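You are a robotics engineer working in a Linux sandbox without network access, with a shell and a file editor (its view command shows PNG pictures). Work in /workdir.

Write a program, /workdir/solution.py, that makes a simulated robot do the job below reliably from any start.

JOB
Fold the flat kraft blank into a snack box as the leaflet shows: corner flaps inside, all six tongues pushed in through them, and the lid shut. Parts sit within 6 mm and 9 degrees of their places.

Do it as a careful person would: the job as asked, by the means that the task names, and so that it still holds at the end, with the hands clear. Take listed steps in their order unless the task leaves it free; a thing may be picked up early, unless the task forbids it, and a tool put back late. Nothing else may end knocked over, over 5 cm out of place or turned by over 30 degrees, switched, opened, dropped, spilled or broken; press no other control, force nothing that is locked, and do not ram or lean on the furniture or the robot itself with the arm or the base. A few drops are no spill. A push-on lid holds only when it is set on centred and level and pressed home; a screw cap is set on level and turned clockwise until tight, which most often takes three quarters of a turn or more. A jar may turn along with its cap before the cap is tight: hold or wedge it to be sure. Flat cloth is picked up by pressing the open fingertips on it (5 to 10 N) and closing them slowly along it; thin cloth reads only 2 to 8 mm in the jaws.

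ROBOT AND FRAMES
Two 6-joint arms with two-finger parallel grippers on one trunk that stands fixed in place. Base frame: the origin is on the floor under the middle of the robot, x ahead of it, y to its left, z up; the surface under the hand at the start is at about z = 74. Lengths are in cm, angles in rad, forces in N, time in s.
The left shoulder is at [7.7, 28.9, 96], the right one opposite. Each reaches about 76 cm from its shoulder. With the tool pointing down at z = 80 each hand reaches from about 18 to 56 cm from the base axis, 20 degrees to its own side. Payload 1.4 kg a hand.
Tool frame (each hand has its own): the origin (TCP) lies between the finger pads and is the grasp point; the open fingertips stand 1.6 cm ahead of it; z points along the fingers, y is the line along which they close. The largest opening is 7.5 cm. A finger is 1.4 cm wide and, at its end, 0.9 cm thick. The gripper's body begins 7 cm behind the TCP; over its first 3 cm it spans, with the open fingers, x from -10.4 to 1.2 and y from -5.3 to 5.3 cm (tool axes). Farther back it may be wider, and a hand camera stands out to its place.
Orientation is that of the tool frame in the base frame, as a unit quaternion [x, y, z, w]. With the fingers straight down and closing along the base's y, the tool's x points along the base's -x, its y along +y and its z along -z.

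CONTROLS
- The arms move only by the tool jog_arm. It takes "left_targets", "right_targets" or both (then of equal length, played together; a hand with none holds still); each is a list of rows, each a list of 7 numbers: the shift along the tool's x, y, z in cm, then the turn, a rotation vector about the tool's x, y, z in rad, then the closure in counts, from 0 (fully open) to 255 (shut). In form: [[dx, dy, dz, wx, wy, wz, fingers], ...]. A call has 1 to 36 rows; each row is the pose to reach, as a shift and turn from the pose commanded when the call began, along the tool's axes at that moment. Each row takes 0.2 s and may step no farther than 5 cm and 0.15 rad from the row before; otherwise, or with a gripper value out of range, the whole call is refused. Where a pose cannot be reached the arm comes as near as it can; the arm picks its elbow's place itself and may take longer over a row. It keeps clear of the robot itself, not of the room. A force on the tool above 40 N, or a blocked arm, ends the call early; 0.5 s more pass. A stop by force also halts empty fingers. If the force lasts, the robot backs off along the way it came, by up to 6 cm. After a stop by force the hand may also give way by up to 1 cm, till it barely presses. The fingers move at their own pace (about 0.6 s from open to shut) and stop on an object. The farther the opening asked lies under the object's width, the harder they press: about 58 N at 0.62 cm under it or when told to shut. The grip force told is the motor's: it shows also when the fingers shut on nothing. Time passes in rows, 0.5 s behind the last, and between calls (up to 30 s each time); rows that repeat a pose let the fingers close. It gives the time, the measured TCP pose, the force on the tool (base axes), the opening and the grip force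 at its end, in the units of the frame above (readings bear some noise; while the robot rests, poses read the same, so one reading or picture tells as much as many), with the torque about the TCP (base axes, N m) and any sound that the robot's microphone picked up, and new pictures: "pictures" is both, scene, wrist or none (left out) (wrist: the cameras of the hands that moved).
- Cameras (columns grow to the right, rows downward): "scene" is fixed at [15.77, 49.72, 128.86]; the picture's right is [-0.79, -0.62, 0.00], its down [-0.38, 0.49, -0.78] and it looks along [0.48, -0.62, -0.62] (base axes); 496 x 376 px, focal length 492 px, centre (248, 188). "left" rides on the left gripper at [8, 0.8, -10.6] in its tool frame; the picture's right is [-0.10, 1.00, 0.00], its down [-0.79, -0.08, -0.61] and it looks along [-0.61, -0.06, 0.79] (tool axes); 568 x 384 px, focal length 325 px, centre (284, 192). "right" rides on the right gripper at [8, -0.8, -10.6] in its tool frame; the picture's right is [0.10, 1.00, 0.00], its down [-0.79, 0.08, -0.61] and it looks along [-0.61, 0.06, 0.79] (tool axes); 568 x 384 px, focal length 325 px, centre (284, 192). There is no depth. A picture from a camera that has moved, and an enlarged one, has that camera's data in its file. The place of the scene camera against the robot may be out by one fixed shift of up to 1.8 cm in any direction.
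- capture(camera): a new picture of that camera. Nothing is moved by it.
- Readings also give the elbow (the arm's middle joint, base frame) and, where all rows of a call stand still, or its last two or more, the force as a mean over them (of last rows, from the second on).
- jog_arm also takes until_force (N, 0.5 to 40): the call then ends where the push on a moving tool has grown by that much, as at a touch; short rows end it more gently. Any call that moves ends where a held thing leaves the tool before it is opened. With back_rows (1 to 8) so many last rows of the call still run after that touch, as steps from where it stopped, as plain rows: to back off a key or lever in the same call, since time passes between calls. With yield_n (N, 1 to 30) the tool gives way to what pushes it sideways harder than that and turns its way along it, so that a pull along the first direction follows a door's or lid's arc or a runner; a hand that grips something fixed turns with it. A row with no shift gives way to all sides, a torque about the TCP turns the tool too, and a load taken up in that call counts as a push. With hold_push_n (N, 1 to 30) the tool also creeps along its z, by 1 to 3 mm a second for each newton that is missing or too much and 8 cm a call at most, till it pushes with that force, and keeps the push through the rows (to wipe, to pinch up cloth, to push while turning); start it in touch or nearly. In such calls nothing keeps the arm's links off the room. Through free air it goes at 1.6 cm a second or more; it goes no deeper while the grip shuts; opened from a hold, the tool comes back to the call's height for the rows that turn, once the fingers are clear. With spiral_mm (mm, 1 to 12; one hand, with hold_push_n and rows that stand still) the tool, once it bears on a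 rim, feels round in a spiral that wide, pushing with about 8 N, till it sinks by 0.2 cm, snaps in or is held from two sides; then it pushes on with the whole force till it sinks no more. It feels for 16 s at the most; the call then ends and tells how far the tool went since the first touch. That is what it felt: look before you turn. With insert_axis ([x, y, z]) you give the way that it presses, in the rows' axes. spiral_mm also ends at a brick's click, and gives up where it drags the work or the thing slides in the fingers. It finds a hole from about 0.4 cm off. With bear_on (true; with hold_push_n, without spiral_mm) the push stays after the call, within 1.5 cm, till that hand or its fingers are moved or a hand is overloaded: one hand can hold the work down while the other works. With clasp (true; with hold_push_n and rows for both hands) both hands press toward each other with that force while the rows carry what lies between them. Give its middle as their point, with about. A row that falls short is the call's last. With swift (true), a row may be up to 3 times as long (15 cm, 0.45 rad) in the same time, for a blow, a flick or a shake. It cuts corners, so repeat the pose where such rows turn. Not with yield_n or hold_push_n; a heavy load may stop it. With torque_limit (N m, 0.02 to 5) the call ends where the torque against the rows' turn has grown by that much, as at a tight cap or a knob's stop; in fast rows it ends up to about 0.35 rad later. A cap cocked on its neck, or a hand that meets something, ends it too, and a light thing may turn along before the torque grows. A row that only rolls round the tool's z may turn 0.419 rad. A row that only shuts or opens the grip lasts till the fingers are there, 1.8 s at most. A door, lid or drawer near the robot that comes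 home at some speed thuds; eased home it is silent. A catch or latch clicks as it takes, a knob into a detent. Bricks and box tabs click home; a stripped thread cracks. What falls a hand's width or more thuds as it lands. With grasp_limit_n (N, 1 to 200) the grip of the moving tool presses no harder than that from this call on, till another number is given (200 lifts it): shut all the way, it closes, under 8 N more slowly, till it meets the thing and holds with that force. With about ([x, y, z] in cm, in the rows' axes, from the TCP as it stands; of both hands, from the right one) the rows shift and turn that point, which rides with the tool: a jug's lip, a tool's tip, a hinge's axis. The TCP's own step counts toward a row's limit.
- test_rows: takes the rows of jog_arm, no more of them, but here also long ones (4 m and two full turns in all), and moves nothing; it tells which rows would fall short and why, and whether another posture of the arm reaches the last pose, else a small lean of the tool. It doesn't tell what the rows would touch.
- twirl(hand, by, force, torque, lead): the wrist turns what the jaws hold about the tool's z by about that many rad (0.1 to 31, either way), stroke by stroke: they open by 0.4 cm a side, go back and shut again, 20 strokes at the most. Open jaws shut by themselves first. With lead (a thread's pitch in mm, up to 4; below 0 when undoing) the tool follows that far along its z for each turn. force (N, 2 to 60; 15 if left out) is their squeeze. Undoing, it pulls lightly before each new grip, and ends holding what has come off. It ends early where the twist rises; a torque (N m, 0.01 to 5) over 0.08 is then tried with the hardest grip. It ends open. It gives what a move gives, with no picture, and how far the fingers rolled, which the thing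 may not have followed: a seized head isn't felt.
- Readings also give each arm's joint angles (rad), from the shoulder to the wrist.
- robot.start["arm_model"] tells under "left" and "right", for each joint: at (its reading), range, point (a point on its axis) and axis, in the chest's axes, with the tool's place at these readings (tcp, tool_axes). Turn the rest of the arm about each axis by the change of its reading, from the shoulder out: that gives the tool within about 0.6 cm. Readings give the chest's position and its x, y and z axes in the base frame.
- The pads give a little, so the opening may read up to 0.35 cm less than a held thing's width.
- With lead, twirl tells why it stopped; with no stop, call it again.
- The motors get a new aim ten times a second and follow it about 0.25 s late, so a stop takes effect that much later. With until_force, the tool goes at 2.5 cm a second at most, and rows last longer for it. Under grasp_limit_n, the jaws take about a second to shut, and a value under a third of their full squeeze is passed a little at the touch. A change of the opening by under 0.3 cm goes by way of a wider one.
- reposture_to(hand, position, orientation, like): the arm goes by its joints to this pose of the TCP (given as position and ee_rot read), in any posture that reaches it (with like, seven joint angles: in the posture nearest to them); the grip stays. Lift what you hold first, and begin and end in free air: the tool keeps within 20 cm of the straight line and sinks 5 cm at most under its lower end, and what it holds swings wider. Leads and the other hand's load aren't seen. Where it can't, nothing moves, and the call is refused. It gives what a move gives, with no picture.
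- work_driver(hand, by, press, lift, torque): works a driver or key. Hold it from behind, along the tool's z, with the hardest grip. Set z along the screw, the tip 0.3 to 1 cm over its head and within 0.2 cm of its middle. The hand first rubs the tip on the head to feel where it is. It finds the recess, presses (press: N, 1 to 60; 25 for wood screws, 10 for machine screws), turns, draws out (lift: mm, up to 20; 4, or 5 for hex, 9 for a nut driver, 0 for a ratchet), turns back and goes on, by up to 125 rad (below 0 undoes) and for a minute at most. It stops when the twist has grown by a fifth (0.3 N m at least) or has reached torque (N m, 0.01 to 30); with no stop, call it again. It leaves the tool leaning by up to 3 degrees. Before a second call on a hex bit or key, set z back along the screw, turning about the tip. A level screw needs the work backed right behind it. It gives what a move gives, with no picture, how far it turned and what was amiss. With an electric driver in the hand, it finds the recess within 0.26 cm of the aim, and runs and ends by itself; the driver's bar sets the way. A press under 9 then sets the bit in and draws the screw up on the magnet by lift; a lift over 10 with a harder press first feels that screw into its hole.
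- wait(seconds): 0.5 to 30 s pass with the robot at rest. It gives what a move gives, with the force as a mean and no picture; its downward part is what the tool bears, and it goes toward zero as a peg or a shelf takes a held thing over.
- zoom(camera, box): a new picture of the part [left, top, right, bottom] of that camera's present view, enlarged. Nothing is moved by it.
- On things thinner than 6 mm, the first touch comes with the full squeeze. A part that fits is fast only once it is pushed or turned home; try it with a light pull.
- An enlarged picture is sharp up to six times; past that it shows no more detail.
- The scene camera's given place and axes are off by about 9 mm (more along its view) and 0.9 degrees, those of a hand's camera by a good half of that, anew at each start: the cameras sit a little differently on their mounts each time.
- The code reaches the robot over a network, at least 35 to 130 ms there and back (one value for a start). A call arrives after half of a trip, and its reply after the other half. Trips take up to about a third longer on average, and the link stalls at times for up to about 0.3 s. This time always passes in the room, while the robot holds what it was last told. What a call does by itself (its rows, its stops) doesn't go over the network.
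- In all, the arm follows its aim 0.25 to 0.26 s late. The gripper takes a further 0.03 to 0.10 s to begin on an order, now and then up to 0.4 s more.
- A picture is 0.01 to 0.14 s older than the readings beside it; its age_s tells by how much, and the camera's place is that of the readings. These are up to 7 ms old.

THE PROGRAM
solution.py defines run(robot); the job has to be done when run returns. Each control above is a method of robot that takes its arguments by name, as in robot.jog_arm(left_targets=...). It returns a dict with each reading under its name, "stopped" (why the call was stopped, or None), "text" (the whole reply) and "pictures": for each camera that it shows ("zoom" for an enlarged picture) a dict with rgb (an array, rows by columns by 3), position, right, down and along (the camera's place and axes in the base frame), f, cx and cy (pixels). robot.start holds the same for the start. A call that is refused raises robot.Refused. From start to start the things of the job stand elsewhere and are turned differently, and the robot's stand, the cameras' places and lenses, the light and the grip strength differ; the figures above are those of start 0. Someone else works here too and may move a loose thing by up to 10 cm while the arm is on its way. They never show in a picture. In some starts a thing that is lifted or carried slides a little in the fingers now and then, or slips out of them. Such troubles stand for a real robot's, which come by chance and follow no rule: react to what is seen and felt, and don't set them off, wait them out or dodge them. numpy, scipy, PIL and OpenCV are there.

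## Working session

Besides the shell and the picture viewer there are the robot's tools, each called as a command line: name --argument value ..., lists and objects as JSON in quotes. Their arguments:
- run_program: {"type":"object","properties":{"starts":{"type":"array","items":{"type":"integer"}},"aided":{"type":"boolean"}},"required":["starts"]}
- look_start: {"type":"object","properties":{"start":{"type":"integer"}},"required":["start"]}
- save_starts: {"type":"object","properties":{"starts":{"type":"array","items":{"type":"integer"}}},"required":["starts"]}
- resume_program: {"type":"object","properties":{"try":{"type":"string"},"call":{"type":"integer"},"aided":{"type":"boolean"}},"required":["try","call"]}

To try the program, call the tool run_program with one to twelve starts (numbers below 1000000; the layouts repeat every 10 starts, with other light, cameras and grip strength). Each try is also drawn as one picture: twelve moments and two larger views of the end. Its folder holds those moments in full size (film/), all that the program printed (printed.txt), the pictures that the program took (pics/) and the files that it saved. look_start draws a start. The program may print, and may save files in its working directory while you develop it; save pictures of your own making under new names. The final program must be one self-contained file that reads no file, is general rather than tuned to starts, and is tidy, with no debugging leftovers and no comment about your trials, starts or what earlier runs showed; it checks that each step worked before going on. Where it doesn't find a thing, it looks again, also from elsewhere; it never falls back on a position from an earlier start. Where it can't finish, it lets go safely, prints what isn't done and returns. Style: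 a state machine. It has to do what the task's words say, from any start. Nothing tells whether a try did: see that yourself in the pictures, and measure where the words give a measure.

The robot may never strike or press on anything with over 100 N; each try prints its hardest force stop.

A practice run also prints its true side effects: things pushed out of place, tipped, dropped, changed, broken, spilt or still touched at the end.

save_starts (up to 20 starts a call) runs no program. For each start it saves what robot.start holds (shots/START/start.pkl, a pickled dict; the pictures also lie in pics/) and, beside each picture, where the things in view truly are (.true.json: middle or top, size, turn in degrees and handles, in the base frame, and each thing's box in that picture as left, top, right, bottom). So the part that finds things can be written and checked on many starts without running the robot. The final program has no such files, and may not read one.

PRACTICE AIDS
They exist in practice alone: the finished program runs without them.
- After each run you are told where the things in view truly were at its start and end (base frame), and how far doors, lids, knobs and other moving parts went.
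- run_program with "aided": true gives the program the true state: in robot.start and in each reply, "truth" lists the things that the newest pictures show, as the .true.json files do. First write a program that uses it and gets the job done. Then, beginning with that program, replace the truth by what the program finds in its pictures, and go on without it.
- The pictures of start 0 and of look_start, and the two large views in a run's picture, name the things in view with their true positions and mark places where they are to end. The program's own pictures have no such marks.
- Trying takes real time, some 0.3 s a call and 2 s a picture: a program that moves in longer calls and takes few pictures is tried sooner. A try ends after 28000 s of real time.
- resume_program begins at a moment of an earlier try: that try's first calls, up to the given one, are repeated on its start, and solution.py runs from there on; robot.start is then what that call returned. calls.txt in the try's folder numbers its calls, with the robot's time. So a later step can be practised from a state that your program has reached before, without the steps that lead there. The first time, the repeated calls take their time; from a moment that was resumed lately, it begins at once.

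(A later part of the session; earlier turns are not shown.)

```bash
cd /workdir; grep "TROUBLE\|FINAL\|Not done" runs/079_start6*/log.txt | cut -c1-220; ls runs | tail -15
```

```text
runs/079_start60/log.txt:FINAL OK floor=89 front=89 lid=91 lip=83 wallL=90 frontflapL=90? backflapL=90 skirtL=91 lidflapL=92 fronttongueL=67? backtongueL=67? lidtongueL=34 wallR=90 frontflapR=90 backflapR=90 skirtR=90 li
runs/079_start61/log.txt:FINAL OK floor=89 front=89 lid=91 lip=83 wallL=90 frontflapL=90? backflapL=90 skirtL=90 lidflapL=92 fronttongueL=69? backtongueL=67? lidtongueL=34 wallR=90 frontflapR=90 backflapR=90 skirtR=91 li
runs/079_start62/log.txt:TROUBLE 271 the card is not where it was < bend_tongues crease sight
runs/079_start62/log.txt:FINAL OK floor=89 front=89 lid=91 lip=84 wallL=90 frontflapL=90? backflapL=90 skirtL=89 lidflapL=92 fronttongueL=70? backtongueL=66? lidtongueL=43 wallR=90 frontflapR=90 backflapR=90 skirtR=89 li
runs/079_start63/log.txt:TROUBLE 591 a move ended early: stopped in row 3 (left hand): the force on the tool passed its limit at 40 N (the readings are from after the stop); the commanded pose is now the measured one < s
runs/079_start63/log.txt:TROUBLE 622 the right hand finds no free way < set_corner_flap set_upright survey park go
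runs/079_start63/log.txt:TROUBLE 754 a move ended early: stopped in row 1 (left hand): the force on the tool passed its limit at 40 N (the readings are from after the stop); the commanded pose is now the measured one < s
runs/079_start63/log.txt:FINAL OK floor=89 front=89 lid=91 lip=83 wallL=90 frontflapL=90? backflapL=90 skirtL=91 lidflapL=93 fronttongueL=68? backtongueL=66? lidtongueL=37 wallR=90 frontflapR=90 backflapR=90 skirtR=90 li
runs/079_start64/log.txt:FINAL OK floor=89 front=89 lid=91 lip=84 wallL=90 frontflapL=90? backflapL=90 skirtL=91 lidflapL=92 fronttongueL=66? backtongueL=70? lidtongueL=36 wallR=90 frontflapR=90 backflapR=90 skirtR=90 li
runs/079_start65/log.txt:FINAL OK floor=89 front=89 lid=91 lip=83 wallL=90 frontflapL=90? backflapL=90 skirtL=91 lidflapL=92 fronttongueL=66? backtongueL=71? lidtongueL=33 wallR=90 frontflapR=90 backflapR=89 skirtR=90 li
runs/079_start66/log.txt:TROUBLE 344 the card is not where it was < bend_tongues crease sight
runs/079_start66/log.txt:FINAL OK floor=89 front=89 lid=91 lip=84 wallL=90 frontflapL=90? backflapL=90 skirtL=90 lidflapL=92 fronttongueL=67? backtongueL=64? lidtongueL=35 wallR=90 frontflapR=90 backflapR=90 skirtR=90 li
runs/079_start67/log.txt:FINAL OK floor=89 front=89 lid=91 lip=83 wallL=90 frontflapL=90? backflapL=90 skirtL=91 lidflapL=92 fronttongueL=68? backtongueL=65? lidtongueL=33 wallR=90 frontflapR=90 backflapR=90 skirtR=90 li
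runs/079_start68/log.txt:FINAL OK floor=89 front=89 lid=91 lip=83 wallL=90 frontflapL=90? backflapL=89 skirtL=86 lidflapL=90 fronttongueL=66? backtongueL=70? lidtongueL=40 wallR=90 frontflapR=90 backflapR=90 skirtR=90 li
runs/079_start69/log.txt:FINAL OK floor=89 front=89 lid=91 lip=83 wallL=90 frontflapL=90? backflapL=90 skirtL=91 lidflapL=92 fronttongueL=68? backtongueL=63? lidtongueL=35 wallR=90 frontflapR=90 backflapR=90 skirtR=90 li
078_start55
078_start56
078_start57
078_start58
078_start59
079_start60
079_start61
079_start62
079_start63
079_start64
079_start65
079_start66
079_start67
079_start68
079_start69
```

```bash
cd /workdir; grep -n -i "force\|stop" runs/079_start63/log.txt | cut -c1-200 | head -60; wc -l src/*.py
```

```text
125:  NOTE 591 stopped in row 3 (left hand): the force on the tool passed its limit at 40 N (the readings are from after the stop); the commanded pose is now the measured one ['stops so far: 1, the ha
126:TROUBLE 591 a move ended early: stopped in row 3 (left hand): the force on the tool passed its limit at 40 N (the readings are from after the stop); the commanded pose is now the measured one < se
127:set lid flap lidflapR: a move ended early: stopped in row 3 (left hand): the force on the tool passed its limit at 40 N (the readings are from after the stop); the commanded pose is now the measur
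128:  NOTE 592 None ['stops so far: 1, the hardest at 40 N']
129:  NOTE 593 None ['stops so far: 1, the hardest at 40 N']
130:  NOTE 594 None ['stops so far: 1, the hardest at 40 N']
131:  NOTE 595 None ['stops so far: 1, the hardest at 40 N']
132:  NOTE 596 None ['stops so far: 1, the hardest at 40 N']
133:  NOTE 597 None ['stops so far: 1, the hardest at 40 N']
134:  NOTE 598 None ['stops so far: 1, the hardest at 40 N']
135:  NOTE 599 None ['stops so far: 1, the hardest at 40 N']
137:  NOTE 600 None ['stops so far: 1, the hardest at 40 N']
138:  NOTE 601 None ['stops so far: 1, the hardest at 40 N']
139:  NOTE 602 None ['stops so far: 1, the hardest at 40 N']
140:  NOTE 603 None ['stops so far: 1, the hardest at 40 N']
141:  NOTE 605 None ['stops so far: 1, the hardest at 40 N']
143:  NOTE 606 None ['stops so far: 1, the hardest at 40 N']
145:  NOTE 607 None ['stops so far: 1, the hardest at 40 N']
149:  NOTE 609 None ['stops so far: 1, the hardest at 40 N']
150:  NOTE 610 None ['stops so far: 1, the hardest at 40 N']
151:  NOTE 611 None ['stops so far: 1, the hardest at 40 N']
152:  NOTE 612 None ['stops so far: 1, the hardest at 40 N']
153:  NOTE 613 None ['stops so far: 1, the hardest at 40 N']
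154:  NOTE 614 None ['stops so far: 1, the hardest at 40 N']
155:  NOTE 615 None ['stops so far: 1, the hardest at 40 N']
156:  NOTE 616 None ['stops so far: 1, the hardest at 40 N']
157:  NOTE 617 None ['stops so far: 1, the hardest at 40 N']
158:  NOTE 618 None ['stops so far: 1, the hardest at 40 N']
159:  NOTE 619 None ['stops so far: 1, the hardest at 40 N']
160:  NOTE 620 None ['stops so far: 1, the hardest at 40 N']
161:  NOTE 621 None ['stops so far: 1, the hardest at 40 N']
162:  NOTE 622 None ['stops so far: 1, the hardest at 40 N']
165:  NOTE 623 None ['stops so far: 1, the hardest at 40 N']
166:  NOTE 624 None ['stops so far: 1, the hardest at 40 N']
167:  NOTE 625 None ['stops so far: 1, the hardest at 40 N']
168:  NOTE 626 None ['stops so far: 1, the hardest at 40 N']
169:  NOTE 627 None ['stops so far: 1, the hardest at 40 N']
170:  NOTE 628 None ['stops so far: 1, the hardest at 40 N']
172:  NOTE 629 None ['stops so far: 1, the hardest at 40 N']
173:  NOTE 630 None ['stops so far: 1, the hardest at 40 N']
174:  NOTE 631 None ['stops so far: 1, the hardest at 40 N']
175:  NOTE 632 None ['stops so far: 1, the hardest at 40 N']
176:  NOTE 634 None ['stops so far: 1, the hardest at 40 N']
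177:  NOTE 635 None ['stops so far: 1, the hardest at 40 N']
181:  NOTE 637 None ['stops so far: 1, the hardest at 40 N']
182:  NOTE 638 None ['stops so far: 1, the hardest at 40 N']
183:  NOTE 639 None ['stops so far: 1, the hardest at 40 N']
184:  NOTE 640 None ['stops so far: 1, the hardest at 40 N']
185:  NOTE 641 None ['stops so far: 1, the hardest at 40 N']
186:  NOTE 642 None ['stops so far: 1, the hardest at 40 N']
187:  NOTE 643 None ['stops so far: 1, the hardest at 40 N']
188:  NOTE 644 None ['stops so far: 1, the hardest at 40 N']
189:  NOTE 645 None ['stops so far: 1, the hardest at 40 N']
191:  NOTE 646 None ['stops so far: 1, the hardest at 40 N']
192:  NOTE 647 None ['stops so far: 1, the hardest at 40 N']
194:  NOTE 648 None ['stops so far: 1, the hardest at 40 N']
195:  NOTE 649 None ['stops so far: 1, the hardest at 40 N']
196:  NOTE 650 None ['stops so far: 1, the hardest at 40 N']
197:  NOTE 651 None ['stops so far: 1, the hardest at 40 N']
198:  NOTE 652 None ['stops so far: 1, the hardest at 40 N']
    89 src/a_geom.py
   104 src/b_arm.py
   158 src/c_card.py
   260 src/d_vision.py
    94 src/devhook.py
   195 src/e_motion.py
   103 src/f_calib.py
   226 src/g_plan.py
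   568 src/h_work.py
   449 src/i_job.py
  2246 total
```

```bash
cd /workdir; grep -v "NOTE [0-9]* None" runs/079_start63/log.txt | sed -n 100,200p | cut -c1-330
```

```text
   roll 15.34 [-0.33 -0.56 -0.05]
   roll 30.27 [-0.49 -0.54  0.13]
   roll 45.2 [-0.88 -0.33  0.02]
   roll 60.14 [-1.5  -0.38 -0.31]
   roll 75.07 [-1.92 -0.3  -0.86]
   roll 90.0 [ 0.2  -0.4  -0.18]
   rolled [ 0.   -0.2  -0.17] [-0.13 -0.23 -0.47]
   rolled floor=90.6 front=91.1 wallL=65.3 wallR=65.7 box=[42.1, 9.1] 91 t91 
  SEEN 487 t=681 (1057, 1089) [48.1 10. ] 90.9 floor=88 front=87 backflapL=90 wallR=68
STATE 487 shut_wall wallR t=681 cpu=50
  SEEN 506 t=718 (1023, 1052) [48.2  9.9] 90.9
STATE 506 slide_out  t=718 cpu=53
   squeezed floor=88.1 front=88.7 wallL=90.4 wallR=90.4 frontflapL=106.2 frontflapR=90.4 backflapL=90.1 backflapR=90.2 box=[42.5, 9.4] 90 t87 
  SEEN 524 t=756 (1180, 1210) [63.   8.8] 89.5 frontflapL=90(106) fronttongueL=66(68) backflapR=93(90)
STATE 524 set_skirt skirtR t=756 cpu=55
   edge 3 0.2 -0.09
   begun -0.13 0.08
   risen 0.97 0.18
  SEEN 553 t=818 (1129, 1186) [63.2  8.8] 89.0 frontflapL=90(106) fronttongueL=66(68) backflapR=93(90)
STATE 553 set_skirt skirtL t=818 cpu=57
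   edge 3 0.14 -0.12
   begun -0.26 0.23
   risen 0.87 0.1
  SEEN 582 t=876 (1113, 1173) [63.2  8.9] 89.5 frontflapL=90(106) backflapR=93(90)
STATE 582 set_lid_flap lidflapR t=876 cpu=59
  NOTE 591 stopped in row 3 (left hand): the force on the tool passed its limit at 40 N (the readings are from after the stop); the commanded pose is now the measured one ['stops so far: 1, the hardest at 40 N', 'stopped in row 3 (left hand): the force on the tool passed its limit at 40 N (the readings are from after the stop); 
TROUBLE 591 a move ended early: stopped in row 3 (left hand): the force on the tool passed its limit at 40 N (the readings are from after the stop); the commanded pose is now the measured one < set_lid_flap set_upright fold lift catch press play
set lid flap lidflapR: a move ended early: stopped in row 3 (left hand): the force on the tool passed its limit at 40 N (the readings are from after the stop); the commanded pose is now the measured one
STATE 599 look_again  t=903 cpu=59
   LAG right [ 0.06 -0.01 -0.54] 1 [ 0.48  0.84  1.15  0.79  1.28 -0.62]
   REST right [ 0.06 -0.02 -0.53]
  SEEN 608 t=915 (1029, 1096) [62.9  9.2] 93.5 front=12(89) lip=6? frontflapL=90(106) lidflapL=2? frontflapR=105(90) lidflapR=2
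STATE 608 set_corner_flap frontflapR t=915 cpu=61
   choose R (-45, 46, -25) 4.5/1.2
TROUBLE 622 the right hand finds no free way < set_corner_flap set_upright survey park go
set corner flap frontflapR: the right hand finds no free way
STATE 628 look_again  t=973 cpu=71
  SEEN 636 t=982 (1058, 1116) [63.   9.4] 93.7 front=8(88) backflapL=92(90) frontflapR=21(90)
STATE 636 set_corner_flap frontflapR t=982 cpu=72
   choose R (-50, 45, -53) 4.9/1.3
   edge 0 -1.88 0.15
   risen -0.96 0.36
  SEEN 661 t=1039 (1017, 1052) [63.   9.4] 93.7 front=88 frontflapL=92 backflapL=92(90) frontflapR=91
STATE 661 set_lid_flap lidflapR t=1040 cpu=74
   LAG left [0.21 0.37 0.35] 11 [ 0.24 -0.04  2.11  0.81  1.54 -0.15]
   REST left [0.21 0.38 0.34]
   edge 3 -0.05 -0.06
   begun 0.0 0.01
   risen 1.14 0.05
  SEEN 691 t=1095 (1087, 1162) [63.   9.3] 93.6 backflapL=92(90) backflapR=92(90)
STATE 691 set_lid_flap lidflapL t=1095 cpu=76
   edge 3 -0.01 -0.03
   begun 0.03 -0.1
   risen 1.33 -0.3
  SEEN 719 t=1163 (1097, 1178) [62.9  9.3] 93.6 backflapL=93(90) skirtL=80(78) backflapR=93(90)
STATE 719 set_skirt skirtL t=1163 cpu=79
   edge 0 -0.01 -0.14
   risen 0.1 -0.3
  SEEN 747 t=1224 (1088, 1173) [62.9  9.3] 93.6 backflapL=93(90) skirtL=93 backflapR=93(90)
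STATE 747 set_skirt skirtL t=1224 cpu=81
   choose R (-1, 45, 4) 1.1/0.3
  NOTE 754 stopped in row 1 (left hand): the force on the tool passed its limit at 40 N (the readings are from after the stop); the commanded pose is now the measured one ['stops so far: 2, the hardest at 40 N', 'stopped in row 1 (left hand): the force on the tool passed its limit at 40 N (the readings are from after the stop); 
TROUBLE 754 a move ended early: stopped in row 1 (left hand): the force on the tool passed its limit at 40 N (the readings are from after the stop); the commanded pose is now the measured one < set_skirt set_upright lean_out pinch grip play
set skirt skirtL: a move ended early: stopped in row 1 (left hand): the force on the tool passed its limit at 40 N (the readings are from after the stop); the commanded pose is now the measured one
STATE 762 look_again  t=1265 cpu=82
   LAG left [-0.09  0.42 -0.43] 1 [ 0.2   0.66  1.38  0.88  1.29 -0.94]
   REST left [-0.09  0.42 -0.43]
  SEEN 771 t=1288 (1089, 1158) [63.1  9.5] 94.1 lip=3 backflapL=92(90)
STATE 771 set_skirt skirtL t=1288 cpu=84
  SEEN 793 t=1351 (1081, 1142) [63.4  9.6] 94.7 backflapL=93(90) backflapR=93(90)
STATE 793 push_lid_tongue lidtongueR t=1351 cpu=87
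   taken lip=36.4 lidflapL=88.7 lidflapR=91.5 skirtL=85.8 skirtR=88.4 box=[58.5, 8.7] 94 t75 
   sight (600, 660) [ 0.11  0.18 -0.08] 89.2 89.7
   poke 0 [-0.15 -0.25  0.05] [-0.1  -0.24 -0.49]
   poke 20 [-0.12 -0.37  0.25] [-0.2  -0.13 -0.47]
   poke 40 [-0.12 -0.26  0.2 ] [-0.15 -0.17 -0.48]
   poke 55 [-0.06 -0.15  0.13] [-0.14 -0.18 -0.49]
   poke 69 [-0.06 -0.11  0.06] [-0.1  -0.21 -0.5 ]
   poked lip=91.3 skirtR=90.9 lidtongueR=77.6 lidflapR=92.9  gap=7.48 off=[-0.06 -0.11  0.06]
   unpoked lip=90.5 skirtR=90.8 lidtongueR=45.2 lidflapR=91.9  gap=7.47 off=[-0.01 -0.   -0.19]
   smoothed lip=90.6 skirtR=90.9 lidtongueR=45.2 lidflapR=94.2  gap=7.47 off=[ 0.15 -0.03 -0.15]
  SEEN 845 t=1522 (994, 1062) [63.4  9.5] 95.0 lip=82 backflapL=93(90) backflapR=93(90) skirtR=90 lidtongueR=38(45)
   gauge lidtongueR 40 13.64
   GAUGE lidtongueR 38.5 45.3
STATE 849 push_lid_tongue lidtongueL t=1538 cpu=92
   taken lip=90.3 lidflapL=89.3 lidflapR=91.9 skirtL=85.8 skirtR=90.0 box=[57.6, 8.4] 95 t88 
   sight (638, 673) [-0.08  0.1  -0.07] 86.6 90.1
   poke 0 [-0.1   0.26  0.14] [-0.06  0.04 -0.29]
   poke 20 [-0.18  0.41  0.28] [-0.08 -0.03 -0.26]
   poke 40 [-0.12  0.28  0.22] [-0.07  0.01 -0.26]
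   poke 55 [-0.1   0.22  0.18] [-0.06  0.02 -0.29]
   poke 69 [-0.05  0.19  0.11] [-0.04  0.05 -0.29]
   poked lip=91.3 skirtL=90.8 lidtongueL=84.3 lidflapL=92.7  gap=7.5 off=[-0.05  0.19  0.11]
   unpoked lip=90.5 skirtL=90.8 lidtongueL=46.9 lidflapL=91.4  gap=7.46 off=[ 0.01 -0.07 -0.09]
   smoothed lip=90.5 skirtL=90.8 lidtongueL=46.8 lidflapL=91.6  gap=7.46 off=[ 0.18 -0.05 -0.11]
  SEEN 894 t=1682 (1032, 1085) [63.5  9.6] 95.2 lip=82 skirtL=90 lidflapL=94 lidtongueL=38(47) backflapR=93(90) lidtongueR=39(45)
   gauge lidtongueL 42 13.48
   GAUGE lidtongueL 40.5 46.7
STATE 899 stand_up  t=1695 cpu=97
   stood lid=1.0 lip=83.1 skirtL=90.8 skirtR=90.4 box=[45.5, 9.6] 164 t1 
  SEEN 917 t=1756 (647, 706) [44.4  4.8] 165.4 lid=5 lidtongueL=40(47) lidtongueR=39(45)
```

```bash
cd /workdir; cat src/e_motion.py
```

```text
from d_vision import *  # DEV

# ---------------------------------------------------------------- moving

SHUT, OPEN, WIDEST = 0.0, 7.5, 7.5
FRICTION = vec(2, 5.5, 3.5, 4.5, 3.5, 3.3) / 1000  # How far each joint trails its command, in rad.
STIFFNESS = vec(80, 80, 80, 10, 10, 10) * 100  # Of each joint, in N cm a rad.
LEVERS = vec(40, 35, 30, 22, 18, 9)  # About how far the hand moves with each joint, in cm a rad.
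LONGEST_ROW = vec(4.7, 0.143)  # In cm and in rad.
MOST_LEAD = vec(8, 0.12)  # An arm that trails its command by much more, in cm or in rad at a joint, counts as blocked.


class Trouble(Exception):
    """A step did not go as planned."""


class Hand:
    """One arm: its model, what it was last told and what it last read."""

    def __init__(self, name, reply):
        self.name, self.model = name, ArmModel(1 if name == "left" else -1)
        self.read(reply)
        self.halt(self.reading)
        self.gap, self.checks = OPEN, 1000

    def read(self, reply):
        self.reading = Pose(reply[self.name + "_position"],
                            Rotation.from_quat(reply[self.name + "_ee_rot"]).as_matrix())
        q = np.delete(vec(*reply[self.name + "_joint angles"]), 2)
        pose, points, axes = self.model.forward(q)
        tcp = pose.backed(TIP).p
        slopes = np.cross(axes, tcp - points).T
        self.q = q + slopes.T @ np.linalg.solve(slopes @ slopes.T + 100 * np.eye(3), self.reading.p - tcp)
        self.opening, self.force = reply[self.name + "_opening"], vec(*reply[self.name + "_force"])

    def halt(self, sent):
        """Give up the present goal and take up from where the hand is. The robot holds the pose `sent`."""
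        self.sent, self.goal, self.trim, self.checks = sent, self.q, np.zeros(6), 0
        self.push = self.pushing = np.zeros(3)

    def check(self):
        """After a stop, the pose that the robot holds is known only roughly. Each arrival in free air tells more."""
        self.checks = 1 if np.linalg.norm(self.pose.p - self.target.p) > 1 else self.checks + 1
        self.sent = self.sent.toward(self.model.forward(self.q + self.trim)[0].backed(TIP), 1 / self.checks)

    @property
    def pose(self):
        return self.model.true_pose(self.q)

    @property
    def target(self):
        return self.model.true_pose(self.goal)

    def joints_for(self, pose):
        q = self.model.joints_for(pose)
        if q is None:
            raise Trouble(f"the {self.name} hand cannot reach {pose.p.round(1)}")
        return q

    def row(self, q, gap):
        """Take the next aim, led by what friction holds back. Gives the TCP's pose and the closure."""
        moving = np.clip(np.abs(q - self.goal) / FRICTION, 0, 1)
        self.trim = self.trim + moving * (np.sign(q - self.goal) * FRICTION - self.trim)
        self.goal, self.gap = q, gap
        self.pushing = self.pushing + np.clip(self.push - self.pushing, -1.5, 1.5)
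        levers = self.levers(q)
        lead = levers @ self.pushing / STIFFNESS
        lead = lead / max(1, *(np.linalg.norm(lead @ levers), np.abs(lead).max()) / MOST_LEAD)
        return self.model.forward(q + self.trim + lead)[0].backed(TIP), int(round(255 * (1 - gap / WIDEST)))

    def targets(self, aims):
        """The rows of one call, from the TCP's poses and closures."""
        shifts = [(self.sent.inv() @ pose, closure) for pose, closure in aims]
        return [[*map(float, shift.p), *map(float, rotvec(shift.R)), closure] for shift, closure in shifts]

    def levers(self, q):
        pose, points, axes = self.model.forward(q)
        return np.cross(axes, pose.p - points)

    def line(self, poses, step=1.0, gap=None):
        """Joint angles and openings along straight lines through the poses."""
        track, last = [], self.target
        for pose in poses:
            shift, angle = last.gap(pose)
            count = max(1, int(np.ceil(max(shift / step, angle / min(0.11, 0.1 * step)))))
            track += [self.joints_for(last.toward(pose, (k + 1) / count)) for k in range(count)]
            last = pose
        return [(q, self.gap if gap is None else gap) for q in track]

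    def swing(self, joints, gap=None):
        """Joint angles and openings along straight lines in joint space. The opening changes half way."""
        whole, start = [], self.goal
        for end in joints:
            count = 1
            while True:
                track = [start + (end - start) * k / count for k in range(count + 1)]
                poses = [self.model.forward(q)[0] for q in track]
                worst = max(max(shift / 3.2, angle / 0.125) for shift, angle in map(Pose.gap, poses, poses[1:]))
                if worst <= 1:
                    break
                count = max(count + 1, int(count * worst))
            whole, start = whole + track[1:] + [end], end
        return [(q, self.gap if gap is None or 2 * k + 1 < len(whole) else gap) for k, q in enumerate(whole)]


class Rig:
    """The robot with its two hands and three cameras."""

    def __init__(self, robot):
        self.robot = robot
        self.left, self.right = self.hands = Hand("left", robot.start), Hand("right", robot.start)
        for hand in self.hands:
            picture = robot.start["pictures"][hand.name]
            hand.model.mount = hand.reading.backed(-TIP).inv() @ stated_pose(picture)
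            hand.lens = vec(picture["f"], picture["cx"], picture["cy"])

    def other(self, hand):
        return self.right if hand is self.left else self.left

    def call(self, control, **arguments):
        try:
            reply = getattr(self.robot, control)(**arguments)
        except self.robot.Refused as refusal:
            for hand in self.hands:
                hand.halt(hand.sent)
            raise Trouble(f"a call was refused: {refusal}") from refusal
        if "left_position" in reply:
            for hand in self.hands:
                hand.read(reply)
        return reply

    def play(self, tracks, rest=0, **options):
        """Run the hands along their tracks together. A shorter track waits at its end."""
        rows = [[(hand.sent, None) for hand in tracks]]
        for k in range(max(map(len, tracks.values())) + rest):
            steps = [(last, *hand.row(*track[min(k, len(track) - 1)]))
                     for (last, _), (hand, track) in zip(rows[-1], tracks.items())]
            count = 1 + int(np.max([last.gap(pose) / LONGEST_ROW for last, pose, _ in steps]))
            rows += [[(last.toward(pose, (n + 1) / count), closure) for last, pose, closure in steps] for n in range(count)]
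        for first in range(1, len(rows), 36):
            aims = dict(zip(tracks, zip(*rows[first:first + 36])))
            reply = self.call("jog_arm", **{hand.name + "_targets": hand.targets(aims[hand]) for hand in aims}, **options)
            for hand in aims:
                hand.sent = aims[hand][-1][0]
            if reply["stopped"] or "out of reach" in reply["text"]:
                for hand in self.hands if reply["stopped"] else tracks:
                    hand.halt(hand.reading)
                raise Trouble(f"a move ended early: {reply['stopped'] or reply['text']}")

    def move(self, hand, *poses, step=1.0, gap=None, rest=0):
        self.play({hand: hand.line(poses, step, gap)}, rest)

    def grip(self, hand, gap, **options):
        self.play({hand: [(hand.goal, gap)]}, 1, **options)

    def press(self, hand, force):
        """Let a hand that touches something push on it with this force from now on."""
        hand.push = np.array(force, float)
        self.play({hand: [(hand.goal, hand.gap)]}, int(np.abs(hand.push - hand.pushing).max() / 1.5))

    def settle(self, hand, within=0.08, tries=3):
        """Lead the command until the hand has come to its goal."""
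        for _ in range(tries):
            if np.linalg.norm(hand.target.p - hand.pose.p) < within:
                break
            hand.trim = np.clip(hand.trim + 0.9 * (hand.goal - hand.q), -0.03, 0.03)
            self.play({hand: [(hand.goal, hand.gap)]})

    def picture(self, camera, box=None):
        if box is None:
            return self.call("capture", camera=camera)["pictures"][camera]
        return self.call("zoom", camera=camera, box=[int(edge) for edge in box])["pictures"]["zoom"]

    def await_rest(self, hand):
        for _ in range(6):
            before = hand.q
            self.call("wait", seconds=0.5)
            if np.abs(hand.q - before).max() < 0.002:
                break

    def view(self, hand, box=None):
        """What a hand's camera shows, once the arm has come to rest."""
        self.await_rest(hand)
        return View(self.picture(hand.name, box), hand.model.camera(hand.q), None if box is None else 0)

    def scene(self):
        picture = self.picture("scene")
        return View(picture, stated_pose(picture), 1.12)

    def close_up(self, hand, point, radius):
        """An enlarged view of what lies within a radius of a point."""
        seen = hand.model.camera(hand.q).inv() @ point
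        half = radius * hand.lens[0] / seen[2] * vec(1.48, 1)
        middle = np.clip(hand.lens[0] * seen[:2] / seen[2] + hand.lens[1:], half, 2 * hand.lens[1:] - half)
        return self.view(hand, np.r_[middle - half, middle + half])
```

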